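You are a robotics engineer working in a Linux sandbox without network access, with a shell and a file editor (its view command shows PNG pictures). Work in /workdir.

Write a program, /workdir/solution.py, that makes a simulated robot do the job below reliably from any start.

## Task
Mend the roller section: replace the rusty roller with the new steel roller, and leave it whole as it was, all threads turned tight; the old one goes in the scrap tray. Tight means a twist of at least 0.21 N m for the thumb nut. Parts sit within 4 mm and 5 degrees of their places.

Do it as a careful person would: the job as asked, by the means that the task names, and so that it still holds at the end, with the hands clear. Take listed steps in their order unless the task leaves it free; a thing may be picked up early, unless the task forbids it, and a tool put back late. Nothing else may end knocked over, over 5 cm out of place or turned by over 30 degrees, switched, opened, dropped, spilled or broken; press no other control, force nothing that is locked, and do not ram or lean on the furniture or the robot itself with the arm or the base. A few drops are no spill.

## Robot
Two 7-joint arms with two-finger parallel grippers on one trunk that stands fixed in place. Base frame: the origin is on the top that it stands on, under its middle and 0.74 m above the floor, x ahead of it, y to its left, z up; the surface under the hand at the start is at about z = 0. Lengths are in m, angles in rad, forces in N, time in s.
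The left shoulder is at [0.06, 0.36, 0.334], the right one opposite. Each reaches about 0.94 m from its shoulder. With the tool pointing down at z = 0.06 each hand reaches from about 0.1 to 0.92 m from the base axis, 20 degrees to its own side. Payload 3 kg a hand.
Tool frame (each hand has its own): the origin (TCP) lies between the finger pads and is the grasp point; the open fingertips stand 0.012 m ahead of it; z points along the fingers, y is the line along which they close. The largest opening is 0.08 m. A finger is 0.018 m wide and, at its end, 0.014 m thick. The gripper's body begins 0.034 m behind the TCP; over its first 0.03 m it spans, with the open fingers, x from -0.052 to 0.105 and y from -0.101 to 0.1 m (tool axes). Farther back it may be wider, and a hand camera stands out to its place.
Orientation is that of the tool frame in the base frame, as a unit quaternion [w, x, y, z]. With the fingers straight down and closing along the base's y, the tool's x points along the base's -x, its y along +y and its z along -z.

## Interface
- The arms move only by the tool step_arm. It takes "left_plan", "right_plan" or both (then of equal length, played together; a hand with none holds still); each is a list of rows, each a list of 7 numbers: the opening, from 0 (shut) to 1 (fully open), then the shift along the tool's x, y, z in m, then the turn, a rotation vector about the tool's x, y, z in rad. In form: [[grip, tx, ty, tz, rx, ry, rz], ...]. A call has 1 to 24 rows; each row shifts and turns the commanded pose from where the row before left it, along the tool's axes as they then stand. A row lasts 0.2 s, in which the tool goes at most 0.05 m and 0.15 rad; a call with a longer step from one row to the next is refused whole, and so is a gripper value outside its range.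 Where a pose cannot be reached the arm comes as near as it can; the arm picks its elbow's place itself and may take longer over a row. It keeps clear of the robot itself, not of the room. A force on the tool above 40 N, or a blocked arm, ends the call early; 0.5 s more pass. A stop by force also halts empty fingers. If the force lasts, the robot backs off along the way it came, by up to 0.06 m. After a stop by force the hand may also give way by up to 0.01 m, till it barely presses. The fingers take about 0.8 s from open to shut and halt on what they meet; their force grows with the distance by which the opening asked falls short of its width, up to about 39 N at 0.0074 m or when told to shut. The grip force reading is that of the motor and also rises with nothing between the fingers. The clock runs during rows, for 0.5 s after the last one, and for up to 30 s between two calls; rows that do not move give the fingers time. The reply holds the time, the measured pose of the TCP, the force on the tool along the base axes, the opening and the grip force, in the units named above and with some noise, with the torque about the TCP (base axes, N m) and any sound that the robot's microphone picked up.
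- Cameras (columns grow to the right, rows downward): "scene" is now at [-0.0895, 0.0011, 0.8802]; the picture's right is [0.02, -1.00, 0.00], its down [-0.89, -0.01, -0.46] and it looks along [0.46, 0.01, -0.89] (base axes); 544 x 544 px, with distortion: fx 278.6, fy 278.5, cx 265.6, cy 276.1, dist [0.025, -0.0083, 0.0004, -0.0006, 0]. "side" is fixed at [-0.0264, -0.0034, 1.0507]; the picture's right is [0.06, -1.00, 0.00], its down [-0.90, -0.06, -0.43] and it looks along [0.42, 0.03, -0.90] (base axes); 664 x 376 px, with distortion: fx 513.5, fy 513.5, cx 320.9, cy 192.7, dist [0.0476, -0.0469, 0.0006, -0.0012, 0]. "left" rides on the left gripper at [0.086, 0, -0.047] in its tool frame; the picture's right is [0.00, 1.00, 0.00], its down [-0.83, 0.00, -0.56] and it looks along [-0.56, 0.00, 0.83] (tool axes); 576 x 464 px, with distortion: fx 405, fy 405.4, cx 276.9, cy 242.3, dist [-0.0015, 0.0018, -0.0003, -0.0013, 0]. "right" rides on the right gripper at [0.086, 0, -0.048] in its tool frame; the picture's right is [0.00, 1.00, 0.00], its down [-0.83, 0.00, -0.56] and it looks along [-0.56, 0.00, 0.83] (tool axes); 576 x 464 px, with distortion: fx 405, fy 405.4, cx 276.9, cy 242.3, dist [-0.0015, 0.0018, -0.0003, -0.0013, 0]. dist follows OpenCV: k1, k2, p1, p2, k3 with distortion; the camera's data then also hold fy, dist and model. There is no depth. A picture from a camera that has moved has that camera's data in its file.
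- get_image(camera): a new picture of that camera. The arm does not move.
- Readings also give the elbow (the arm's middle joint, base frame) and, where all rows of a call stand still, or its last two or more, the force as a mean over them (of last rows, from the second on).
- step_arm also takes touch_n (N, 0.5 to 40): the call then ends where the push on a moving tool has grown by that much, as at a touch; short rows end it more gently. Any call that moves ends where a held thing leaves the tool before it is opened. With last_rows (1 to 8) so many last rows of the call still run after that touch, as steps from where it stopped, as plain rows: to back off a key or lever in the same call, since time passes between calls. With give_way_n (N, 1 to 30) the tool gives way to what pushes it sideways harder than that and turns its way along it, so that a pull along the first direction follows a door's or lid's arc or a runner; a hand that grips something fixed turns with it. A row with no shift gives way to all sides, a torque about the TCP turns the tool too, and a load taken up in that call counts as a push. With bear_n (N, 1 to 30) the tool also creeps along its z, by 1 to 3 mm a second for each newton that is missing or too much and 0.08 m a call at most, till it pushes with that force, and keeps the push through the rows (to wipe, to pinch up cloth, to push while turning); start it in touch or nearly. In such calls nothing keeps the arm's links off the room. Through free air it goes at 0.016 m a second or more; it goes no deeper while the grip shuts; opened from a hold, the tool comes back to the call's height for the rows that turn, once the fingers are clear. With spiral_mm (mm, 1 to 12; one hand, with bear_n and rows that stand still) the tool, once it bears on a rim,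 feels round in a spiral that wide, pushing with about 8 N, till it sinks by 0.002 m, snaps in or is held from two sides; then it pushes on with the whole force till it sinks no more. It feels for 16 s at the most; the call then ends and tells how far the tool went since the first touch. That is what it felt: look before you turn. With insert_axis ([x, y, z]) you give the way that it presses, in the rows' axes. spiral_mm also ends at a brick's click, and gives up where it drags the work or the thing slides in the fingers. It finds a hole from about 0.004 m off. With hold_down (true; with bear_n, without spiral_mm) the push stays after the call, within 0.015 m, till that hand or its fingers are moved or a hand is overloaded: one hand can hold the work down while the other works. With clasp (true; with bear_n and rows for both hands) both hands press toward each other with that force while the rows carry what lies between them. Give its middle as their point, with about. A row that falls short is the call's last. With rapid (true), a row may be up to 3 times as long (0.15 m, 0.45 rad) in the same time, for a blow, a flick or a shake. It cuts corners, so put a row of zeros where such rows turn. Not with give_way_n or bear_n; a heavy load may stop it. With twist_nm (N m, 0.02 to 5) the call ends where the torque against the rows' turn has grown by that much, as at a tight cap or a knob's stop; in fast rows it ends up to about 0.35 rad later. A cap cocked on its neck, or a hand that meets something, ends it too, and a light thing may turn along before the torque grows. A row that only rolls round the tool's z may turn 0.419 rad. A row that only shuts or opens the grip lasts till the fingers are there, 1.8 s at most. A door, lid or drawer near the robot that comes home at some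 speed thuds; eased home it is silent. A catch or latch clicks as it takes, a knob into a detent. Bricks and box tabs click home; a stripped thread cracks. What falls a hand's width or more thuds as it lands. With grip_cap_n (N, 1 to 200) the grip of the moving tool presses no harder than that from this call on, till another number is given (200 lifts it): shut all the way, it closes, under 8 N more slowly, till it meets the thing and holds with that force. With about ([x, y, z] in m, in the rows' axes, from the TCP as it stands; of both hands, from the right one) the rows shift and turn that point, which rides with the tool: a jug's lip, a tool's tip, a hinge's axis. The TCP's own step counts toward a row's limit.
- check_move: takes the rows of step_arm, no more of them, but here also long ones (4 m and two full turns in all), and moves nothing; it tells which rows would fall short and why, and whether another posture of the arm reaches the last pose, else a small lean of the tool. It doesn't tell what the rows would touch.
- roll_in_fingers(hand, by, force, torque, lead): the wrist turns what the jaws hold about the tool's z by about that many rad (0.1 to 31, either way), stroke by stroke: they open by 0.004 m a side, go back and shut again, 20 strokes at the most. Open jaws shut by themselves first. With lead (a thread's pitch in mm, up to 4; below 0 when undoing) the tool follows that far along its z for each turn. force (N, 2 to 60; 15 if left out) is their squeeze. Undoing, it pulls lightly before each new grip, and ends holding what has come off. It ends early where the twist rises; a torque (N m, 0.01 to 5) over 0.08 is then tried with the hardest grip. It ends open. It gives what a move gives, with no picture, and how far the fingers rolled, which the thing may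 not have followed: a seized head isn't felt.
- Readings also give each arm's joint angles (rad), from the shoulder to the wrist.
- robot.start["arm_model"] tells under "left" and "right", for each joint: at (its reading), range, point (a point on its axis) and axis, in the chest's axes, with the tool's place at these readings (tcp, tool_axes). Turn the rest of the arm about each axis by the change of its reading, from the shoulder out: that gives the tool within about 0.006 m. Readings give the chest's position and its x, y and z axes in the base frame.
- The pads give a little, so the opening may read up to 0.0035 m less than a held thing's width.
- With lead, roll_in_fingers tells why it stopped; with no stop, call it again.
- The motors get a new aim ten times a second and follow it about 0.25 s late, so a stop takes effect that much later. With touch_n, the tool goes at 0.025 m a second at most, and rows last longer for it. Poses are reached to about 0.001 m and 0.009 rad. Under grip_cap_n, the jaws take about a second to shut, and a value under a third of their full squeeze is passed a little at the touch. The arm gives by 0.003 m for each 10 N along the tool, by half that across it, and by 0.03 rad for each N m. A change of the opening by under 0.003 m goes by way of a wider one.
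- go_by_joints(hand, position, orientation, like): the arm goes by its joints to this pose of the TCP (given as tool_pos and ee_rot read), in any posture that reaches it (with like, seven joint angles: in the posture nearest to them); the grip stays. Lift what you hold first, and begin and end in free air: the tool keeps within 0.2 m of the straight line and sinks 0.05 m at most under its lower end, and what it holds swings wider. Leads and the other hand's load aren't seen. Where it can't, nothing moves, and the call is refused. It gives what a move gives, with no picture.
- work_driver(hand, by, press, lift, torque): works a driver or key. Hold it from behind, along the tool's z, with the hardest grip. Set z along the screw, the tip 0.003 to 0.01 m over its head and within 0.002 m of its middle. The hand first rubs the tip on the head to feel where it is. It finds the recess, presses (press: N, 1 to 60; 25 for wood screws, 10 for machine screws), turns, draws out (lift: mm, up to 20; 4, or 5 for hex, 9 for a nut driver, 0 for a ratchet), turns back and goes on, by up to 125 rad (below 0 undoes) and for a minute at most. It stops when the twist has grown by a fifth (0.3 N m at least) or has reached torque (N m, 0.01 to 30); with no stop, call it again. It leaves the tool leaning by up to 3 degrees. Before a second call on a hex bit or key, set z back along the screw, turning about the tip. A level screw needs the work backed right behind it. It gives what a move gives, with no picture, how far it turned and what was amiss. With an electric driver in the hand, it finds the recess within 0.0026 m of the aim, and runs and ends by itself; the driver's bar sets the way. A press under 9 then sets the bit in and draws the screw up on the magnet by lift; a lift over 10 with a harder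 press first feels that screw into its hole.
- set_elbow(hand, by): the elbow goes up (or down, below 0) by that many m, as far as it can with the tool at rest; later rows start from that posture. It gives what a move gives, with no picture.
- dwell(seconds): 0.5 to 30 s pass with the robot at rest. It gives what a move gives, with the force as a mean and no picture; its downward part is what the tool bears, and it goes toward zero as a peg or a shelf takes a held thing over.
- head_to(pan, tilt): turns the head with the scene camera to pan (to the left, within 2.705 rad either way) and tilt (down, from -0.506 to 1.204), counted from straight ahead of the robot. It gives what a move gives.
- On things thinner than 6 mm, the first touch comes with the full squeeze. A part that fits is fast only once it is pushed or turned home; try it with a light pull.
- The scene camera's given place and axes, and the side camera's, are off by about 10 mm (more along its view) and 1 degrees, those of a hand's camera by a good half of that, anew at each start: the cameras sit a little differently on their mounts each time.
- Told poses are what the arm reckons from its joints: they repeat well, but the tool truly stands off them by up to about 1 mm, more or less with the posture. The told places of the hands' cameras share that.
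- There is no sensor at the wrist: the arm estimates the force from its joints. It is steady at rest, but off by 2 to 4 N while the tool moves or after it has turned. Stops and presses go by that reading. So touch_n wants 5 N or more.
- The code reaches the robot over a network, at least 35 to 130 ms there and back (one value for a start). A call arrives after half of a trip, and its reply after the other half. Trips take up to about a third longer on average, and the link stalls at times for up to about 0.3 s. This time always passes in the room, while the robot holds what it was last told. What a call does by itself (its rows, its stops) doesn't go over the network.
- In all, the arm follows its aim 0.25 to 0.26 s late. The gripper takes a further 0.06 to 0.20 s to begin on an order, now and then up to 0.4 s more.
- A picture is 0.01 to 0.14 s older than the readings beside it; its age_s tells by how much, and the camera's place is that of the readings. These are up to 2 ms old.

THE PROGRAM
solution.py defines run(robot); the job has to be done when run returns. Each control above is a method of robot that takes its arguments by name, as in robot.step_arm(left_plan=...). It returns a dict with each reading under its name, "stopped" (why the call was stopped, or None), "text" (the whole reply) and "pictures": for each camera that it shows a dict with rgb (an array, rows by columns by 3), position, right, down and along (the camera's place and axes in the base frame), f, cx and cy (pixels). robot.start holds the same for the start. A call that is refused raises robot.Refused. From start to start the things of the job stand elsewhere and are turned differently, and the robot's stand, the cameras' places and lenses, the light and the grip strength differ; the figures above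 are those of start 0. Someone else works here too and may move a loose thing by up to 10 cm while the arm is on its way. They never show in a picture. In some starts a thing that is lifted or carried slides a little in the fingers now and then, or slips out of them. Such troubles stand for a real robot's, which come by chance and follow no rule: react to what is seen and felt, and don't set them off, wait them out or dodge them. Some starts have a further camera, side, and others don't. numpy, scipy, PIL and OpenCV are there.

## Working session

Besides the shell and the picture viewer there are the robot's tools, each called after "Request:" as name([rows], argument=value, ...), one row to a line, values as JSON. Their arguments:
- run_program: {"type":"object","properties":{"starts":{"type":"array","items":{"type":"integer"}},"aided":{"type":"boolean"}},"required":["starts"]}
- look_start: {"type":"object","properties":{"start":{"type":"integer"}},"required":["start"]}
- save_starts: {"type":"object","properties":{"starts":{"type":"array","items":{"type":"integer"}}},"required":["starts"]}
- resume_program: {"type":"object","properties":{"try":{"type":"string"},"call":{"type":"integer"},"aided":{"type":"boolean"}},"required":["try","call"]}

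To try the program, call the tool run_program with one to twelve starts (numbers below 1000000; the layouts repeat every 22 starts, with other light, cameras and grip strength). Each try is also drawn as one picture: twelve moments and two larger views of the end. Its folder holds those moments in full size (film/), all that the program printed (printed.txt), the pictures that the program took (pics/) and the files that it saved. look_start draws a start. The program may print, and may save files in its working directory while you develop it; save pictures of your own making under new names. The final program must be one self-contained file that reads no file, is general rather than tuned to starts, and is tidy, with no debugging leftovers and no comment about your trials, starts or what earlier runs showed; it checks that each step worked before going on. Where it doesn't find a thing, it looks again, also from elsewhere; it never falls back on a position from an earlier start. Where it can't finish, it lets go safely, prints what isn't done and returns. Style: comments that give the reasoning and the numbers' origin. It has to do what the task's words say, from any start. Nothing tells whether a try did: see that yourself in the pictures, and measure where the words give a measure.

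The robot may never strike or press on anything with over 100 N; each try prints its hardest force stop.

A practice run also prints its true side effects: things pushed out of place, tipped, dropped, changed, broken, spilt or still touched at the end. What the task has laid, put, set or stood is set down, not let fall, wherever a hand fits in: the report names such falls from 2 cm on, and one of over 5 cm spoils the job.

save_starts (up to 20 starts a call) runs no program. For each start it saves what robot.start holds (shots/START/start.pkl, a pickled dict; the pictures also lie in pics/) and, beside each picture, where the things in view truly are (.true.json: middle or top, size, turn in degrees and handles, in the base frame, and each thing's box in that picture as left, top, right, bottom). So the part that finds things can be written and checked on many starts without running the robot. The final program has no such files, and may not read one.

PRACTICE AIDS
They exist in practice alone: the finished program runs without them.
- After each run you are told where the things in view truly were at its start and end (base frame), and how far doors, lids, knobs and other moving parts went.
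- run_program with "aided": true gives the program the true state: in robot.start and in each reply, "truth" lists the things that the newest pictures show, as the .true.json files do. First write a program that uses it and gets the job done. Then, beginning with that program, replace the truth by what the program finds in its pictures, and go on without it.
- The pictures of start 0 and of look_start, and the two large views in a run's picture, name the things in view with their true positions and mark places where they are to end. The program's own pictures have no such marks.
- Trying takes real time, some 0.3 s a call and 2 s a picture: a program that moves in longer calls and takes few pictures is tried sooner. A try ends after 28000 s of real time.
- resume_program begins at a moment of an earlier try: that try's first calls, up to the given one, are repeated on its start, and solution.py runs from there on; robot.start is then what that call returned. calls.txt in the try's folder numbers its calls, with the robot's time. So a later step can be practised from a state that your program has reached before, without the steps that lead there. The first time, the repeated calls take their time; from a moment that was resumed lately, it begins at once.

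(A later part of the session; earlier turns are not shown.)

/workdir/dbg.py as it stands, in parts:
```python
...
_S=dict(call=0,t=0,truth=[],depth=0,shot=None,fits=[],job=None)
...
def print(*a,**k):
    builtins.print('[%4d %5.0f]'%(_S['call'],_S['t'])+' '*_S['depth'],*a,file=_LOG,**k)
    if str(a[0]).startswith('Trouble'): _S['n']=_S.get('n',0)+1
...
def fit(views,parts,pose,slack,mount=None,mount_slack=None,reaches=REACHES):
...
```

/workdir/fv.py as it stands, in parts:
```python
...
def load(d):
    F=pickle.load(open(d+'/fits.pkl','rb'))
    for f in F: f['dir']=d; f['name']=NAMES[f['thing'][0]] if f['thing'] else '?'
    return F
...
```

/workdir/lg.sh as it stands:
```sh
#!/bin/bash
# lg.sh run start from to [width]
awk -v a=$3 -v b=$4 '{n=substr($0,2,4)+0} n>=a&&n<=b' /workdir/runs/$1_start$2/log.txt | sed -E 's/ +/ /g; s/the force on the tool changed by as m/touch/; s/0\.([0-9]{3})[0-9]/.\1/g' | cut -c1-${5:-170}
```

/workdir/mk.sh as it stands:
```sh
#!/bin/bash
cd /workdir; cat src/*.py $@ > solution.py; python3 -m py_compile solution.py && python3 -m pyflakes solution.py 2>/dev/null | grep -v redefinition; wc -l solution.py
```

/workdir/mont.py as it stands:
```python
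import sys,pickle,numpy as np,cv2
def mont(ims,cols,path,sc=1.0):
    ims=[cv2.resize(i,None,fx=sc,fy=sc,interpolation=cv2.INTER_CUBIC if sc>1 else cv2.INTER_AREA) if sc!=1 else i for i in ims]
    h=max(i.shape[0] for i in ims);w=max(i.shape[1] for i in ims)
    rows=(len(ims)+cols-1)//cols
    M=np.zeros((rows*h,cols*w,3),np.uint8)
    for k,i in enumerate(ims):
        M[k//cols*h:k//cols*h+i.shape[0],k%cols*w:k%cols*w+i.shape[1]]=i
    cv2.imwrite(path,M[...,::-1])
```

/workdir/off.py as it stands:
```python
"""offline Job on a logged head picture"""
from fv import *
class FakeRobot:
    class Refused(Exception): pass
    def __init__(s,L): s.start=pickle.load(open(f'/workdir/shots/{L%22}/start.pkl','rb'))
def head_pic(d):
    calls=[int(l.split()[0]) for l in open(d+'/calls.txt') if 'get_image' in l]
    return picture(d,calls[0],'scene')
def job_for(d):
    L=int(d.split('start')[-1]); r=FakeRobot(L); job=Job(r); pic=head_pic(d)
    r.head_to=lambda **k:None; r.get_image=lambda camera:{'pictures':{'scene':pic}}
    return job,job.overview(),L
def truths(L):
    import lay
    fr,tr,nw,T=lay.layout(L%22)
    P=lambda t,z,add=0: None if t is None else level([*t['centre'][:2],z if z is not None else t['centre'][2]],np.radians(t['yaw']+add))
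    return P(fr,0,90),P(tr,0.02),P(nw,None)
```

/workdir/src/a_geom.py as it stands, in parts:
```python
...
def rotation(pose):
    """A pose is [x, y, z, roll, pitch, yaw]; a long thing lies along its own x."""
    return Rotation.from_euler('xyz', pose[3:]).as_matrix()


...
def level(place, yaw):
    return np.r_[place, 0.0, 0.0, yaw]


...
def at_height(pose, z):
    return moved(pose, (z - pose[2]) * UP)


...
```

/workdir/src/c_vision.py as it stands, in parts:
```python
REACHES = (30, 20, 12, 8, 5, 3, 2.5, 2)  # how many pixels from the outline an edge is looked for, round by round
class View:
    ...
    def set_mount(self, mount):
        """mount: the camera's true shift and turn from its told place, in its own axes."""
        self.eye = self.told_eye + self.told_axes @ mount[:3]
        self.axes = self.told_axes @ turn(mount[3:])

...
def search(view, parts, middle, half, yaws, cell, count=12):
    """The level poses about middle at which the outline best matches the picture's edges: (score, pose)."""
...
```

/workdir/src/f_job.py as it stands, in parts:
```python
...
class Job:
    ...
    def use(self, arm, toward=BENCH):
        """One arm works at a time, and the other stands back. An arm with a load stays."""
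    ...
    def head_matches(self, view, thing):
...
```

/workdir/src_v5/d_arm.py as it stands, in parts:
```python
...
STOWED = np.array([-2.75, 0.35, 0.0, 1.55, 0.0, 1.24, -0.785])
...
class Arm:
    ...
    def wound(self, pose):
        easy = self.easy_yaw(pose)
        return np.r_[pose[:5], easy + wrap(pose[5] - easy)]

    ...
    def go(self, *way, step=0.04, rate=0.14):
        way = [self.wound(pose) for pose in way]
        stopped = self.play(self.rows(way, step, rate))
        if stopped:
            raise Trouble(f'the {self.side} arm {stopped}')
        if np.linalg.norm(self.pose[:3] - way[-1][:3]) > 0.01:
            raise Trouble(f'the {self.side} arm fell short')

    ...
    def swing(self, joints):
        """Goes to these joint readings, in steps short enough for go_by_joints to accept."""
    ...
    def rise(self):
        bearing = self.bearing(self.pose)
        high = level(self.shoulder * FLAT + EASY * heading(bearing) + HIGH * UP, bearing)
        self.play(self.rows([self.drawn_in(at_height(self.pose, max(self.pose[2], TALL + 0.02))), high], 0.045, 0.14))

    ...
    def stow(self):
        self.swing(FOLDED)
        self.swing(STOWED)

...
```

```bash
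cd /workdir && cat > ex15.py <<'EOF'
def _work(self):
    for arm in self.arms: arm.rise(); arm.stow()
    L,R=self.arms
    self.use(L,np.array([0.3,-0.2,0])); L.opening=0.04
    L.go(level([0.3,-0.2,0.33],-1.57)); L.go(level([0.28,-0.15,0.125],-1.57))
    def probe(p):
        way=[at_height(p,0.125)+[0,0.045,0,0,0,0],at_height(p,0.115),p]
        rows=L.rows([L.wound(q) for q in way],1.0,2.0)
        t=self.robot.check_move(left_plan=np.array(rows,float).tolist())['text']
        if 'fall short' not in t: return '.'
        _S['last']=t
        return 'A' if 'other arm' in t else 'R'
    for name,post in (('stowed',STOWED),('2.2',np.r_[-2.2,STOWED[1:]]),('2.85',np.r_[-2.85,STOWED[1:]])):
        R.swing(post); print('right',name,R.joints)
        for lean in (0,0.2,-0.2):
            print('lean',lean, (rotation(np.r_[0,0,0,lean,0,-1.57])[:,2]).round(2))
            for x in (0.235,0.25,0.265,0.28,0.3):
                print(x,' '.join(probe(np.r_[x,y,0.029,lean,0,-1.57]) for y in (-0.37,-0.39,-0.405,-0.42,-0.44,-0.47)))
            print(_S.get('last','')[:400])
Job.work=_work
EOF
./mk.sh dbg.py ex15.py
```

```text
1684 solution.py
```

Request:
run_program(starts=[237], aided=true)

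```text
start 237: the program ran to its end; ended at 53 s after 288 calls; force stops 0; side effects: none; picture: runs/040_start237/film.png
truly, at the start (base frame, m): roller section frame middle [0.282, -0.134, 0.039], turned -88.0 degrees; steel roller middle [0.17, -0.138, 0.045], turned -88.0 degrees; steel roller middle [0.158, 0.145, 0.028], turned -120.0 degrees; steel roller middle [0.32, -0.133, 0.045], turned -88.0 degrees; steel roller middle [0.395, -0.131, 0.045], turned -88.0 degrees; yellow keeper bar middle [0.279, -0.02, 0.057], turned -88.0 degrees; yellow keeper bar middle [0.286, -0.248, 0.057], turned -88.0 degrees; thumb nut middle [0.279, -0.02, 0.072], turned -88.0 degrees; thumb nut middle [0.286, -0.248, 0.072], turned -88.0 degrees; rusty roller middle [0.245, -0.136, 0.045], turned -88.0 degrees; scrap tray top [0.265, -0.465, 0.004], turned -90.0 degrees; scrap tray middle [0.265, -0.465, 0.02], turned -90.0 degrees; leaflet middle [0.665, -0.235, 0.133], turned -98.0 degrees
truly, at the end (base frame, m): roller section frame middle [0.282, -0.134, 0.039], turned -88.0 degrees; steel roller middle [0.17, -0.138, 0.045], turned -88.0 degrees; steel roller middle [0.158, 0.145, 0.028], turned -120.0 degrees; steel roller middle [0.32, -0.133, 0.045], turned -88.0 degrees; steel roller middle [0.395, -0.131, 0.045], turned -88.0 degrees; yellow keeper bar middle [0.279, -0.02, 0.057], turned -88.0 degrees; yellow keeper bar middle [0.286, -0.248, 0.057], turned -88.0 degrees; thumb nut middle [0.279, -0.02, 0.072], turned -88.0 degrees; thumb nut middle [0.286, -0.248, 0.072], turned -88.0 degrees; rusty roller middle [0.245, -0.136, 0.045], turned -88.0 degrees; scrap tray top [0.265, -0.465, 0.004], turned -90.0 degrees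; scrap tray middle [0.265, -0.465, 0.02], turned -90.0 degrees; roller cradle middle [0.158, 0.145, 0.01], turned -120.0 degrees; leaflet middle [0.665, -0.235, 0.133], turned -98.0 degrees
truly, parts that move: tool box lid turns from 0 (shut) to 105 (open) degrees: -0 at the start, -0 to -0 on the way, -0 at the end
[ 288    49] END cpu 1
```

```bash
cd /workdir && cat runs/040_start237/log.txt | cut -c1-420
```

```text
[  16    36] right stowed [-2.7    0.351 -0.059  1.55   0.021  1.239 -0.798]
[  16    36] lean 0 [ 0. -0.  1.]
[  22    36] 0.235 R R R A A A
[  28    36] 0.25 R R R A A A
[  34    36] 0.265 R . . A A R
[  40    36] 0.28 . . . A R R
[  46    36] 0.3 . . . R R R
[  46    36] left hand would fall short: row 1, 2, 3 (row 1: the arm is stretched; short by 0.014 m and 0.0 rad; no clear posture reaches the last pose from here)
[  46    36] lean 0.2 [-0.2  -0.    0.98]
[  52    36] 0.235 A A A A A A
[  58    36] 0.25 A A A A A A
[  64    36] 0.265 A A A A R A
[  70    36] 0.28 R . A A A A
[  76    36] 0.3 . . . A R R
[  76    36] left hand would fall short: row 1, 2, 3 (row 1: the arm is stretched; short by 0.012 m and 0.0 rad; no clear posture reaches the last pose from here)
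[  76    36] lean -0.2 [0.2  0.   0.98]
[  82    36] 0.235 R R R R A R
[  88    36] 0.25 R . . R R R
[  94    36] 0.265 . . . R R R
[ 100    36] 0.28 . . R R R R
[ 106    36] 0.3 . . R R R R
[ 106    36] left hand would fall short: row 1, 2, 3 (row 1: the arm is stretched; short by 0.027 m and 0.017 rad; no clear posture reaches the last pose from here)
[ 107    42] right 2.2 [-2.234  0.354  0.044  1.543 -0.019  1.246 -0.77 ]
[ 107    42] lean 0 [ 0. -0.  1.]
[ 113    42] 0.235 A R A A A A
[ 119    42] 0.25 A R A A A A
[ 125    42] 0.265 R . A A A A
[ 131    42] 0.28 . . . A A A
[ 137    42] 0.3 . . . A R R
[ 137    42] left hand would fall short: row 1, 2, 3 (row 1: the arm is stretched; short by 0.023 m and 0.0 rad; no clear posture reaches the last pose from here)
[ 137    42] lean 0.2 [-0.2  -0.    0.98]
[ 143    42] 0.235 R R R R R R
[ 149    42] 0.25 R R R R R R
[ 155    42] 0.265 R R R R A A
[ 161    42] 0.28 R A A A A A
[ 167    42] 0.3 . . . A A A
[ 167    42] left hand would fall short: row 1, 2, 3 (row 1: the arm would meet the other arm; short by 0.023 m and 0.017 rad; no clear posture reaches the last pose from here)
[ 167    42] lean -0.2 [0.2  0.   0.98]
[ 173    42] 0.235 R R A A A A
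[ 179    42] 0.25 R . . A R A
[ 185    42] 0.265 . . R A R R
[ 191    42] 0.28 . . R A A R
[ 197    42] 0.3 . . R R R R
[ 197    42] left hand would fall short: row 1, 2, 3 (row 1: the arm is stretched; short by 0.027 m and 0.017 rad; no clear posture reaches the last pose from here)
[ 198    49] right 2.85 [-2.773  0.351 -0.094  1.55   0.033  1.241 -0.806]
[ 198    49] lean 0 [ 0. -0.  1.]
[ 204    49] 0.235 R R R A A A
[ 210    49] 0.25 R R R A A A
[ 216    49] 0.265 R . . A R R
[ 222    49] 0.28 . . . A R R
[ 228    49] 0.3 . . . R R R
[ 228    49] left hand would fall short: row 1, 2, 3 (row 1: the arm is stretched; short by 0.014 m and 0.0 rad; no clear posture reaches the last pose from here)
[ 228    49] lean 0.2 [-0.2  -0.    0.98]
[ 234    49] 0.235 A A A A A A
[ 240    49] 0.25 A A A A A R
[ 246    49] 0.265 R R A R R A
[ 252    49] 0.28 R . A A A A
[ 258    49] 0.3 . . . A R R
[ 258    49] left hand would fall short: row 1, 2, 3 (row 1: the arm is stretched; short by 0.012 m and 0.0 rad; no clear posture reaches the last pose from here)
[ 258    49] lean -0.2 [0.2  0.   0.98]
[ 264    49] 0.235 R R R R R R
[ 270    49] 0.25 R . . R R R
[ 276    49] 0.265 . . . R R R
[ 282    49] 0.28 . . R R R R
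[ 288    49] 0.3 . . R R R R
[ 288    49] left hand would fall short: row 1, 2, 3 (row 1: the arm is stretched; short by 0.027 m and 0.017 rad; no clear posture reaches the last pose from here)
[ 288    49] END cpu 1
```

```bash
cd /workdir && for d in runs/029_* runs/03[0-9]_*; do n=${d##*start}; r=${d#runs/}; r=${r%%_*}; [ -f $d/log.txt ] || continue; o=$(./lg.sh $r $n 0 9999 200 | awk '/put_on new roller/{p=1} /seat new roller/{p=0} p'); [ -n "$o" ] && echo "$r $n L$((n%22)) unreach $(echo "$o" | grep -c unreach) wary $(echo "$o" | grep -c wary) draw $(echo "$o" | grep -c draw_out) trouble $(echo "$o" | grep -c Trouble) $(echo "$o" | grep 'grasp new' | tail -1 | cut -c28-170)"; done
```

```text
029 154 L0 unreach 0 wary 0 draw 0 trouble 0  [ .289 .297 .033 .005 -.000 1.889 ] in [ 0.05 -0. -0.005 0. 0.001 -0. ] gap .039 F 44.4 q [ 1.3 0.9 -0.1 1.6 0.1 0.7 -0.7]
029 156 L2 unreach 0 wary 0 draw 0 trouble 0  [.357 .264 .033 .004 .000 2.0172] in [ 0.035 0. -0.005 -0. 0. 0. ] gap .039 F 38.2 q [ 0.9 0.9 0.2 1.6 -0.3 0.7 -0.7]
029 162 L8 unreach 3 wary 0 draw 0 trouble 0  [ .405 .294 .025 -.001 -.001 1.6274] in [ 0.05 0. -0.005 0. -0.002 0. ] gap .039 F 42.4 q [ 0.9 1. 0.2 1.3 -0.3 0.8 -0.4]
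029 165 L11 unreach 0 wary 0 draw 0 trouble 0  [ 0.178 .174 .033 -.005 -.000 4.6233] in [ 0.035 0. -0.005 0. 0. -0. ] gap .039 F 38.8 q [ 1.3 0.5 0.1 2.2 -0.1 0.4 -3.2]
030 179 L3 unreach 0 wary 0 draw 0 trouble 0  [ .365 .354 .033 0.002 -0.006 1.8446] in [ 0.035 0. -0.005 -0. 0.002 0. ] gap .039 F 44.4 q [ 1. 1.2 0.2 1. -0.2 1. -0.6]
030 180 L4 unreach 0 wary 0 draw 0 trouble 1  [ .280 .390 .032 -.000 .004 2.1544] in [ 0.05 0. -0.005 0. 0.003 0. ] gap .039 F 35.6 q [ 1.3 1.2 -0. 0.9 0. 1. -0.9]
030 182 L6 unreach 0 wary 0 draw 0 trouble 0  [.256 .235 .032 .007 .000 1.9378] in [ 0.035 0. -0.005 -0. -0.001 0. ] gap .039 F 42.2 q [ 1.2 0.7 0. 1.9 -0. 0.6 -0.7]
030 183 L7 unreach 0 wary 0 draw 0 trouble 0  [ .337 .242 .033 -.002 .003 1.789 ] in [ 0.035 0. -0.005 0. -0.002 -0. ] gap .039 F 44.9 q [ 0.9 0.8 0.2 1.7 -0.3 0.7 -0.5]
030 186 L10 unreach 0 wary 0 draw 0 trouble 0  [ .381 .360 .024 -0.004 .004 4.844 ] in [ 0.035 0. -0.005 -0. 0.001 -0. ] gap .039 F 33.0 q [ 0.9 1.4 0.6 0.8 -0.7 1.1 -3.5]
030 188 L12 unreach 0 wary 0 draw 0 trouble 0  [ .407 .488 .024 .004 -.006 -1.145 ] in [ 0.035 0. -0.005 0. -0. -0. ] gap .039 F 37.9 q [ 1.3 -0.9 -2. 2.6 -1.5 0.8 -0.5]
035 199 L1 unreach 12 wary 0 draw 1 trouble 0  [ .176 .194 .032 -.006 -.002 1.3142] in [ 0.05 -0. -0.005 0. 0.001 -0. ] gap .039 F 38.1 q [ 1.5 0.6 -0.1 2.1 0.1 0.4 -0. ]
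035 207 L9 unreach 0 wary 0 draw 0 trouble 0  [ .353 .348 .031 -.006 .002 1.7962] in [ 0.035 0. -0.005 -0. 0.003 0. ] gap .039 F 35.2 q [ 1. 1.1 0.2 1.1 -0.3 1. -0.5]
035 211 L13 unreach 0 wary 0 draw 0 trouble 0  [ .249 0.369 .033 -.002 -.000 4.0948] in [ 0.05 0. -0.005 -0. 0. -0. ] gap .039 F 40.1 q [ 1. 1.1 0.4 1.2 -0.5 0.9 -2.6]
035 212 L14 unreach 12 wary 0 draw 1 trouble 0  [0.182 .186 .033 .002 .003 1.3598] in [ 0.05 0. -0.005 -0. -0.001 0. ] gap .039 F 35.4 q [ 1.3 0.6 0. 2.2 0. 0.4 -0. ]
035 213 L15 unreach 0 wary 0 draw 0 trouble 0  [ .172 .141 .024 .000 -.002 1.5284] in [ 0.035 -0. -0.005 -0. 0.001 0. ] gap .039 F 42.8 q [ 1.2 0.5 0.1 2.3 -0.2 0.3 -0.1]
039 236 L16 unreach 0 wary 0 draw 0 trouble 0  [ .466 .245 .025 -.005 -.004 2.9413] in [ 0.05 -0. -0.005 0. 0.003 0. ] gap .039 F 37.4 q [ 0.8 1. 0.2 1.4 -0.3 0.8 -1.8]
039 238 L18 unreach 0 wary 0 draw 0 trouble 0  [.279 .242 .033 .007 .003 1.8574] in [ 0.05 0. -0.005 -0. -0.001 0. ] gap .039 F 38.0 q [ 1.2 0.7 0. 1.8 -0.1 0.6 -0.6]
039 239 L19 unreach 0 wary 0 draw 0 trouble 0  [ .479 .382 .024 -.003 .001 -2.3988] in [ 0.035 -0. -0.005 0. -0.006 3.142] gap .039 F 38.6 q [ 0.3 0.4 -0.3 2.6 0.5 0.2 -2.9]
039 240 L20 unreach 3 wary 0 draw 0 trouble 0  [ .382 .306 .025 -.006 .001 1.1127] in [ 0.035 0. -0.005 0. -0.005 -0. ] gap .039 F 42.4 q [ 1. 1. 0.2 1.3 -0.2 0.9 0.1]
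039 241 L21 unreach 3 wary 0 draw 0 trouble 0  [ .135 .124 .024 -.002 .008 1.5637] in [ 0.035 0. -0.005 0. 0.003 0. ] gap .039 F 41.0 q [ 1.5 0.5 -0. 2.4 0.1 0.3 -0.2]
039 242 L0 unreach 0 wary 0 draw 0 trouble 0  [ .289 0.298 0.033 .003 -.002 1.9062] in [ 0.05 0. -0.005 -0. -0.002 0. ] gap .039 F 42.2 q [ 1.3 0.9 -0. 1.6 0.1 0.7 -0.7]
039 244 L2 unreach 0 wary 0 draw 0 trouble 0  [ .358 .263 .034 -.001 -.001 2.0244] in [ 0.035 0. -0.005 -0. -0.003 0. ] gap .039 F 40.4 q [ 0.9 0.9 0.2 1.6 -0.3 0.7 -0.7]
039 245 L3 unreach 0 wary 0 draw 0 trouble 0  [ .365 .355 .032 -0.002 -0.004 1.8474] in [ 0.035 0. -0.005 -0. -0.001 0. ] gap .039 F 44.5 q [ 1. 1.2 0.2 1. -0.2 1. -0.6]
039 248 L6 unreach 0 wary 0 draw 0 trouble 0  [ .258 .234 .034 -.001 -.001 1.929 ] in [ 0.035 0. -0.005 0. 0.001 0. ] gap .039 F 42.5 q [ 1.2 0.7 0. 1.9 -0.1 0.6 -0.6]
039 249 L7 unreach 0 wary 0 draw 0 trouble 0  [ .339 .240 .032 .002 -.003 1.7862] in [ 0.035 0. -0.005 -0. -0.001 0. ] gap .039 F 35.6 q [ 0.9 0.8 0.2 1.7 -0.3 0.6 -0.5]
039 250 L8 unreach 0 wary 0 draw 0 trouble 0  [.403 .309 .025 .007 0.004 1.6274] in [ 0.035 0. -0.005 -0. -0.002 0. ] gap .039 F 43.5 q [ 0.9 1.1 0.2 1.2 -0.2 0.9 -0.4]
```

```bash
cd /workdir && grep -h "no longer\|not found" runs/0[23]*/log.txt | cut -c13-80 | sort | uniq -c; grep -l "no longer" runs/0[23]*/log.txt; ./lg.sh 039 236 495 525 200 | grep -v unreach;  ./lg.sh 039 248 535 570 200 | grep -v unreach; ./lg.sh 039 244 0 999 200 | grep -B6 -A6 "force" | head -40
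```

```text
      3  Trouble: the keeper is no longer where it was.
     10  Trouble: the keeper was not found.
      2  Trouble: the new roller is no longer where it was.
      2  Trouble: the new roller was not found.
      2  Trouble: the rusty roller is no longer where it was.
      5  Trouble: the rusty roller was not found.
     14  Trouble: the thumb nut is no longer where it was.
      6  Trouble: the thumb nut was not found.
runs/020_start135/log.txt
runs/020_start136/log.txt
runs/020_start144/log.txt
runs/029_start157/log.txt
runs/029_start165/log.txt
runs/030_start188/log.txt
runs/033_start179/log.txt
runs/035_start203/log.txt
runs/035_start207/log.txt
runs/039_start236/log.txt
[ 498 1053] measure thumb nut 0.92 [ .253 -.076 .072 -.001 -.002 .012] d [ 0.2 0.4 0. -2. -2.3 0.1] ERR [0.6 0.3 0.6] 0.0 tilt 0 | 0:50/57 2:15/15
[ 498 1053] confirm thumb nut off [ 0.2 0.4 0. -2. -2.3]
[ 498 1053] put_on thumb nut left
[ 510 1081] measure thumb nut 0.95 [ .340 .366 0.007 .002 .000 -.706] d [-0.1 -0.1 -0.1 -0.4 -0.1 0. ] ERR [ 1.1 0.4 -1. ] 0.0 tilt 0 | 0:36/39 2:10/10
[ 513 1084] measure thumb nut 0.00 [ .340 .366 .007 0. 0. -.706] d [ 0. 0. 0.5 -2.5 -0.4 0. ] ERR [23.1 71.4 -0.5] 0.0 tilt 0 | 
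[ 513 1084] Trouble: the thumb nut is no longer where it was.
[ 513 1084] recover right
[ 515 1088] put_on thumb nut right
[ 518 1091] measure thumb nut 0.00 [ .340 .366 .007 0. 0. -.706] d [ 0. 0. 0.5 -2.5 -0.4 0. ] ERR [23.1 71.4 -0.5] 0.0 tilt 0 | 
[ 518 1091] best_fit thumb nut 0.84 [ .316 0.294 .009 .000 -0.001 -.000] ERR [-0.2 -1. 1.4] 0.0 tilt 0
[ 521 1101] measure thumb nut 0.97 [ .317 .295 .007 .002 -.000 -.000] d [ 0.5 1.6 -2. 2.4 0.2 -0.3] ERR [ 0.2 0.7 -0.6] 0.0 tilt 0 | 0:40/42 2:11/11
[ 524 1107] measure thumb nut 0.98 [ .317 .294 .007 .002 .003 -.000] d [-0.1 -0.7 0.2 -0.8 4.2 -0.2] ERR [ 0.1 -0.1 -0.4] 0.0 tilt 0 | 0:60/62 2:16/16
[ 541 1100] measure thumb nut 0.96 [ .326 .202 .007 3.1459 -.003 -.000] d [ 0.4 0.1 -0.3 0.1 -2.4 -0.3] ERR [ 1.1 -0.4 -0.4] 0.0 tilt 180 | 0:42/45 3:12/12
[ 545 1108] measure thumb nut 0.91 [ .325 .202 .008 3.1358 -.000 .000] d [ -0.4 -0.5 0.7 -10.1 2.3 0.7] ERR [ 0.6 -0.9 0.2] 0.0 tilt 180 | 0:63/68 3:16/18
[ 547 1110] stop: touch z .031 F [-0.2, 1.1, 1.7] grip .039 0.1
[ 548 1112] stop: touch z .031 F [-0.4, -2.0, -2.0] grip .039 0.3
[ 548 1112] Trouble: the hand met something on its way to the thumb nut.
[ 548 1112] recover right
[ 550 1115] put_on thumb nut right
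[ 554 1123] measure thumb nut 0.94 [ .325 .202 .007 3.1442 0.004 -1.549 ] d [ 0. 0.4 -0.6 2.6 4. -0.2] ERR [ 0.7 -0.5 -0.4] 0.0 tilt 180 | 0:41/45 3:12/12
[ 558 1132] measure thumb nut 0.96 [ .325 .202 0.008 3.1422 -.005 -1.5483] d [ 0.1 -0.4 0.4 -1.9 -9.2 0.7] ERR [ 0.8 -0.9 0. ] 0.0 tilt 180 | 0:67/69 3:17/18
[ 258 535] measure keeper 1.00 [ .235 -.139 .057 .000 .003 .102] d [ 1.5 -0.4 0.5 -0. 2.5 5.5] ERR [ 0.2 -0.1 0.2] -0.1 tilt 0 | 0:155/155 4:3/3 6:8/8
[ 261 538] measure keeper 0.98 [ .235 -.138 .056 -.000 0.002 .102] d [-0.1 0.4 -0.4 -0.6 -1.2 0.6] ERR [ 0.1 0.3 -0.1] -0.1 tilt 0 | 0:186/186 4:7/8
[ 275 551] grasp keeper [ .242 -.137 0.065 .000 0.008 0.104 ] in [-0.007 -0. -0.008 0. 0.002 -0. ] gap .021 F 40.2 q [ 1. 0.4 0.2 2.3 -0.2 0.4 1.4]
[ 278 554] check_hold keeper True 0.93 [-7.6 -0.3 -8.1 0.1 -5.9 -0.2] ERR [ 0.5 -0.2 -0.3] -0.1 tilt 0 | 0:185/186 4:16/22
[ 278 554] park left
[ 278 554] free_spots keeper [ 0.385 0.5 -2.6451] room 0.093
[ 283 574] stop: the force on the tool passed its limi z .014 F [1.4, -0.1, -1.6] grip .021 40.2
[ 284 575] stop: touch z .014 F [0.1, 0.2, -0.7] grip .021 39.8
[ 290 587] measure keeper 1.00 [ .385 .500 .006 -.004 .000 -2.6481] d [-0.4 0.3 0.1 -4.7 -1.9 0.8] ERR [-0.5 0.5 -0.4] 0.3 tilt 0 | 0:202/202 2:8/8 4:8/8 6:8/8
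[ 290 587] scrap rusty roller left
[ 296 610] measure rusty roller 0.94 [ 0.187 -.029 .044 .000 -.009 1.6772] d [ 1.6 -0.3 -0.6 0. -9.3 9.7] ERR [ 1. -0.1 -0.8] 0.1 tilt 0 | 0:66/66 1:11/11 2:65/65 3:15/15 4:2/2 5:1/4
[ 299 617] measure rusty roller 0.94 [ .185 -.029 .046 .000 .014 1.6681] d [-1.3 -0.3 2.1 0. 24. -9.1] ERR [-0.3 -0.4 1.3] -0.4 tilt 0 | 0:64/69 1:38/38 2:69/69 4:7/11
[ 308 626] grasp rusty roller [ .182 .005 0.051 .004 -.001 -1.4746] in [ 0.035 0. -0.005 0. 0.014 3.142] gap .039 F 39.7 q [ 0.8 0.2 0.3 2.8 -0.4 0.2 0.1]
```

```bash
cd /workdir && for f in $(grep -l "no longer" runs/0[23]*/log.txt); do echo "== $f"; grep -B1 "no longer" $f | grep -v "^--" | sed -E 's/ +/ /g; s/\[[^]]*\] d \[[^]]*\]//' | cut -c1-150 | head -6; done
```

```text
== runs/020_start135/log.txt
[ 210 448] measure thumb nut 0.00  ERR [-0.6 0.8 -1.9] 0.0 tilt 0 | 
[ 210 448] Trouble: the thumb nut is no longer where it was.
[ 221 457] measure thumb nut 0.00  ERR [-0.8 1. -2.1] 0.0 tilt 0 | 
[ 221 457] Trouble: the thumb nut is no longer where it was.
[ 232 466] measure thumb nut 0.00  ERR [-0.7 1.1 -2.4] 0.0 tilt 0 | 
[ 232 466] Trouble: the thumb nut is no longer where it was.
== runs/020_start136/log.txt
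[ 453 991] measure new roller 0.00  ERR [17.9 -6.4 40.7] -0.0 tilt 0 | 0:27/74 2:62/73 3:5/36 5:6/39
[ 453 991] Trouble: the new roller is no longer where it was.
[ 956 2184] measure new roller 0.00  ERR [17.3 -5.6 40.6] 0.2 tilt 0 | 0:22/74 2:60/73 3:5/35 5:2/39
[ 956 2184] Trouble: the new roller is no longer where it was.
== runs/020_start144/log.txt
[ 622 1231] measure thumb nut 0.00  ERR [-0.2 1.7 -6. ] 0.0 tilt 180 | 0:23/27 1:1/9
[ 622 1231] Trouble: the thumb nut is no longer where it was.
[ 643 1276] measure thumb nut 0.00  ERR [-0.2 1.1 -6.1] 0.0 tilt 180 | 0:25/27 1:4/9
[ 643 1276] Trouble: the thumb nut is no longer where it was.
== runs/029_start157/log.txt
[ 136 283] measure thumb nut 0.64  ERR [-0.2 1. -1.4] 0.0 tilt 180 | 0:28/31 3:3/13
[ 136 283] Trouble: the thumb nut is no longer where it was.
== runs/029_start165/log.txt
[ 383 710] measure keeper 0.76  ERR [-43.2 55.9 -0.2] 0.4 tilt 0 | 0:185/185 4:0/18
[ 383 710] Trouble: the keeper is no longer where it was.
== runs/030_start188/log.txt
[ 415 757] measure keeper 0.77  ERR [-32.5 -47. -0.6] 0.1 tilt 0 | 0:184/184 4:0/16
[ 415 757] Trouble: the keeper is no longer where it was.
== runs/033_start179/log.txt
[ 213 443] measure thumb nut 0.00  ERR [-0. -0.4 0.2] 0.0 tilt 0 | 
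[ 213 443] Trouble: the thumb nut is no longer where it was.
[ 223 463] measure thumb nut 0.00  ERR [ 0. 0.1 -0.1] 0.0 tilt 0 | 
[ 223 463] Trouble: the thumb nut is no longer where it was.
[ 242 506] measure thumb nut 0.00  ERR [-0.1 0.2 -0.3] 0.0 tilt 0 | 
[ 242 506] Trouble: the thumb nut is no longer where it was.
== runs/035_start203/log.txt
[ 391 796] measure rusty roller 0.18  ERR [-26.5 -18.5 38.3] 0.8 tilt 135 | 0:0/67 1:0/40 2:23/67 4:21/61
[ 391 796] Trouble: the rusty roller is no longer where it was.
[ 399 814] measure rusty roller 0.19  ERR [-27.4 -20.1 39.1] 0.6 tilt 135 | 0:0/68 1:1/40 2:21/68 4:21/52
[ 399 814] Trouble: the rusty roller is no longer where it was.
== runs/035_start207/log.txt
[ 385 756] measure keeper 0.00  ERR [-54.5 -42.5 0. ] 0.1 tilt 0 | 
[ 385 756] Trouble: the keeper is no longer where it was.
== runs/039_start236/log.txt
[ 513 1084] measure thumb nut 0.00  ERR [23.1 71.4 -0.5] 0.0 tilt 0 | 
[ 513 1084] Trouble: the thumb nut is no longer where it was.
```

```bash
cd /workdir && cat fv.py | head -60; cat > t42.py <<'EOF'
"""head mount from the measured frame, tray, roller"""
from off import *
import multiprocessing as mp
def one(d):
    d='runs/'+d; F=load(d); job,view,L=job_for(d)
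    first=next(f for f in F if all(p is not None for p in f['poses']) and f['by']!='calibrate' and f['name'].startswith('nut'))
    for t,p in zip(job.things,first['poses']): t.pose=p
    def errs(view):
        out=[]
        for t in (job.frame,job.tray,job.new):
            m=search(view,t.parts,t.pose[:3],0.05,[t.pose[5]],0.002,1)
            out.append(((m[0][1]-t.pose)[:2]*1000).round().tolist()+[round(float(m[0][0]),2)])
        return out
    a=errs(view)
    guess=job.head_matches(view,job.frame)[0]
    mount=np.r_[(job.frame.pose-guess)[:3]@view.told_axes,0,0,0]
    view.set_mount(mount); b=errs(view)
    _,m2,share=fit([view],job.frame.parts,job.frame.pose,np.zeros(6),mount,[0.01]*3+[0.02]*3,REACHES[4:])
    view.set_mount(m2); c=errs(view)
    return '%s\n  %s\n  %s\n  %s %.2f %s'%(d,a,b,c,share,m2.round(3))
with mp.Pool(2) as p: print('\n'.join(p.map(one,sys.argv[1:])))
EOF
export OMP_NUM_THREADS=1; python3 t42.py $(cd runs; ls -d 039_start*)
```

```text
import pickle,json,glob,sys,time
import numpy as np,cv2
from mont import mont
for f in sorted(glob.glob('/workdir/src/*.py')): exec(open(f).read())
np.set_printoptions(precision=4,suppress=True,linewidth=200)
NAMES=['frame','tray','old','new','nut0','nut1','keeper0','keeper1']
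def load(d):
    F=pickle.load(open(d+'/fits.pkl','rb'))
    for f in F: f['dir']=d; f['name']=NAMES[f['thing'][0]] if f['thing'] else '?'
    return F
def picture(d,call,cam):
    calls=[int(l.split()[0]) for l in open(d+'/calls.txt') if 'get_image' in l]
    pics=sorted((p for p in glob.glob(d+'/pics/*.png') if '/000_' not in p),key=lambda p:int(p.split('/')[-1].split('_')[0]))
    p=pics[calls.index(call)-len(calls)]; assert cam in p
    j=json.load(open(p[:-4]+'.json')); j['rgb']=cv2.imread(p)[...,::-1].copy()
    return j
def partsof(f,i):
    return [bare_frame_parts(f['idle']) if f['idle'] else whole_frame_parts(),tray_parts(),roller_parts(),roller_parts(),nut_parts(),nut_parts(),keeper_parts(),keeper_parts()][i]
def view_of(f,occl=True):
    v=View(picture(f['dir'],*f['shot']),f['mount']); v.hand=compose(v.told,f['in_camera'])
    fingers=[Part(box([0,s*(f['gap']/2+0.016),0.011],[0.026,0.03,0.05])) for s in (-1,1)]
    v.hidden_by.append((fingers,v.hand)); i=f['thing'][0]
    if f['by']=='check_hold': return v.within(v.hand)
    if f['held'] is not None: v.hidden_by.append((partsof(f,f['held']),compose(v.hand,f['in_hand'])))
    if f['idle'] and occl: v.hidden_by+=[(partsof(f,k),p) for k,p in enumerate(f['poses']) if p is not None and k not in (i,1,f['held'])]
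    return v
def draw(view,parts,pose,sc=1,crop=None):
    places,pixels,normals,which=outline(view,parts,pose); miss=edge_offsets(view,parts,pixels,normals,which,2)
    im=cv2.resize(view.rgb.astype(np.uint8),None,fx=sc,fy=sc,interpolation=cv2.INTER_CUBIC)
    for p,m in zip(pixels,miss):
        c=(0,255,0) if abs(m)<0.7 else (0,120,255) if abs(m)<1.5 else (255,0,0) if np.isfinite(m) else (255,0,255)
        cv2.circle(im,tuple(np.round(((p+0.5)*sc-0.5)*16).astype(int)),20,c,-1,cv2.LINE_AA,4)
    if crop:
        c=np.clip((view.project(pose[None,:3])[0][0]*sc).astype(int),crop,np.array(im.shape[1::-1])-crop); im=im[c[1]-crop:c[1]+crop,c[0]-crop:c[0]+crop].copy()
    return im
def label(im,t): cv2.putText(im,t,(3,14),0,0.5,(0,255,255),1); return im
def best_per_shot(F):
    B={}
    for f in F:
        k=(f['dir'],f['shot'],f['name'])
        if k not in B or f['out'][2]>B[k]['out'][2]: B[k]=f
    return list(B.values())
def truth_of(f,name,near):
    N={'new':'steel roller','old':'rusty roller','frame':'roller section frame','tray':'scrap tray','nut':'thumb nut','keeper':'yellow keeper bar'}[name.rstrip('01')]
    T=[t for t in f['truth'] if t['name']==N and 'centre' in t]
    if not T: return None
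    t=min(T,key=lambda t:np.linalg.norm(np.array(t['centre'])-near[:3]))
    yaw=np.radians(t['yaw']+(90 if name.rstrip('01') in('frame','keeper') else 0)); yaw=near[5]+wrap(yaw-near[5],np.pi)
    return np.r_[np.array(t['centre'])*([1,1,0] if name=='frame' else 1),0,0,yaw],t['tilt']
def per(v,parts,pose):
    _,px,n,w=outline(v,parts,pose); m=edge_offsets(v,parts,px,n,w,2)
    return ' '.join('%d:%d/%d'%(i,(abs(m[w==i])<1.5).sum(),(w==i).sum()) for i in np.unique(w))
runs/039_start236
  [[-10.0, 6.0, 0.64], [-8.0, 4.0, 0.66], [-4.0, 6.0, 0.39]]
  [[-4.0, 0.0, 0.64], [0.0, -2.0, 0.66], [2.0, 0.0, 0.37]]
  [[-2.0, 0.0, 0.64], [0.0, 0.0, 0.65], [4.0, 0.0, 0.38]] 0.51 [ 0.006 -0.006  0.004  0.001 -0.001 -0.001]
runs/039_start237
  [[16.0, -20.0, 0.63], [26.0, -28.0, 0.43], [10.0, -18.0, 0.48]]
  [[-4.0, 2.0, 0.63], [6.0, -4.0, 0.37], [-10.0, 4.0, 0.48]]
  [[0.0, 0.0, 0.65], [6.0, -6.0, 0.38], [-2.0, 0.0, 0.48]] 0.61 [-0.018  0.017 -0.     0.004  0.002  0.009]
runs/039_start238
  [[-8.0, 4.0, 0.64], [-6.0, 6.0, 0.49], [-20.0, -2.0, 0.44]]
  [[-4.0, 0.0, 0.64], [-2.0, 0.0, 0.49], [-22.0, 12.0, 0.43]]
  [[-2.0, 0.0, 0.65], [2.0, 0.0, 0.5], [-18.0, -6.0, 0.45]] 0.50 [ 0.005 -0.004  0.001  0.002 -0.001 -0.006]
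runs/039_start239
  [[22.0, 0.0, 0.62], [20.0, -6.0, 0.67], [32.0, -4.0, 0.38]]
  [[-2.0, -2.0, 0.62], [-4.0, -6.0, 0.61], [8.0, -4.0, 0.38]]
  [[0.0, 0.0, 0.64], [2.0, -2.0, 0.63], [6.0, 0.0, 0.4]] 0.51 [ 0.001  0.022 -0.007  0.002 -0.003 -0.01 ]
runs/039_start240
  [[-6.0, 14.0, 0.64], [-4.0, 16.0, 0.64], [-6.0, 10.0, 0.4]]
  [[0.0, -2.0, 0.64], [2.0, 0.0, 0.64], [0.0, -4.0, 0.39]]
  [[0.0, 0.0, 0.64], [2.0, 0.0, 0.65], [-2.0, -2.0, 0.4]] 0.50 [ 0.015 -0.004 -0.001  0.    -0.001 -0.002]
runs/039_start241
  [[8.0, -8.0, 0.64], [12.0, -10.0, 0.52], [10.0, -6.0, 0.52]]
  [[-4.0, 2.0, 0.64], [-2.0, -2.0, 0.51], [-2.0, 4.0, 0.51]]
  [[0.0, 0.0, 0.64], [4.0, -2.0, 0.52], [0.0, 2.0, 0.5]] 0.55 [-0.008  0.01  -0.004  0.001  0.    -0.005]
runs/039_start242
  [[18.0, 16.0, 0.67], [16.0, 14.0, 0.64], [20.0, 24.0, 0.41]]
  [[-2.0, 0.0, 0.67], [-4.0, -4.0, 0.53], [0.0, 8.0, 0.37]]
  [[0.0, 0.0, 0.7], [0.0, -2.0, 0.56], [-14.0, -2.0, 0.4]] 0.71 [ 0.017  0.016  0.001  0.001 -0.    -0.006]
runs/039_start244
  [[4.0, 6.0, 0.62], [2.0, 8.0, 0.47], [-16.0, -10.0, 0.4]]
  [[-4.0, 0.0, 0.62], [-6.0, 2.0, 0.45], [-22.0, -16.0, 0.41]]
  [[-2.0, 0.0, 0.63], [-4.0, 0.0, 0.46], [-20.0, -12.0, 0.41]] 0.55 [ 0.005  0.006 -0.009  0.002  0.     0.   ]
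runs/039_start245
  [[2.0, 10.0, 0.63], [6.0, 6.0, 0.71], [2.0, 16.0, 0.4]]
  [[-2.0, 0.0, 0.64], [2.0, -4.0, 0.7], [-4.0, 4.0, 0.4]]
  [[0.0, 0.0, 0.65], [2.0, -2.0, 0.71], [2.0, 4.0, 0.39]] 0.58 [0.01  0.004 0.005 0.002 0.    0.009]
runs/039_start248
  [[-18.0, -14.0, 0.65], [-12.0, -18.0, 0.47], [-36.0, -20.0, 0.46]]
  [[2.0, 0.0, 0.65], [8.0, -4.0, 0.53], [-18.0, -4.0, 0.47]]
  [[0.0, 0.0, 0.66], [4.0, -4.0, 0.51], [-18.0, -6.0, 0.47]] 0.60 [-0.014 -0.016  0.011 -0.001  0.002  0.005]
runs/039_start249
  [[-10.0, 10.0, 0.68], [-6.0, 6.0, 0.48], [-28.0, 10.0, 0.43]]
  [[-2.0, 0.0, 0.69], [0.0, -4.0, 0.49], [-20.0, 0.0, 0.43]]
  [[0.0, 0.0, 0.69], [2.0, -4.0, 0.48], [-16.0, -2.0, 0.42]] 0.70 [ 0.01  -0.007  0.008  0.002  0.     0.003]
runs/039_start250
  [[16.0, -6.0, 0.61], [28.0, -16.0, 0.53], [14.0, 4.0, 0.4]]
  [[0.0, -2.0, 0.61], [12.0, -12.0, 0.49], [-2.0, 4.0, 0.4]]
  [[0.0, -2.0, 0.65], [8.0, -6.0, 0.49], [2.0, 6.0, 0.43]] 0.60 [-0.004  0.014  0.002  0.    -0.001  0.011]
```

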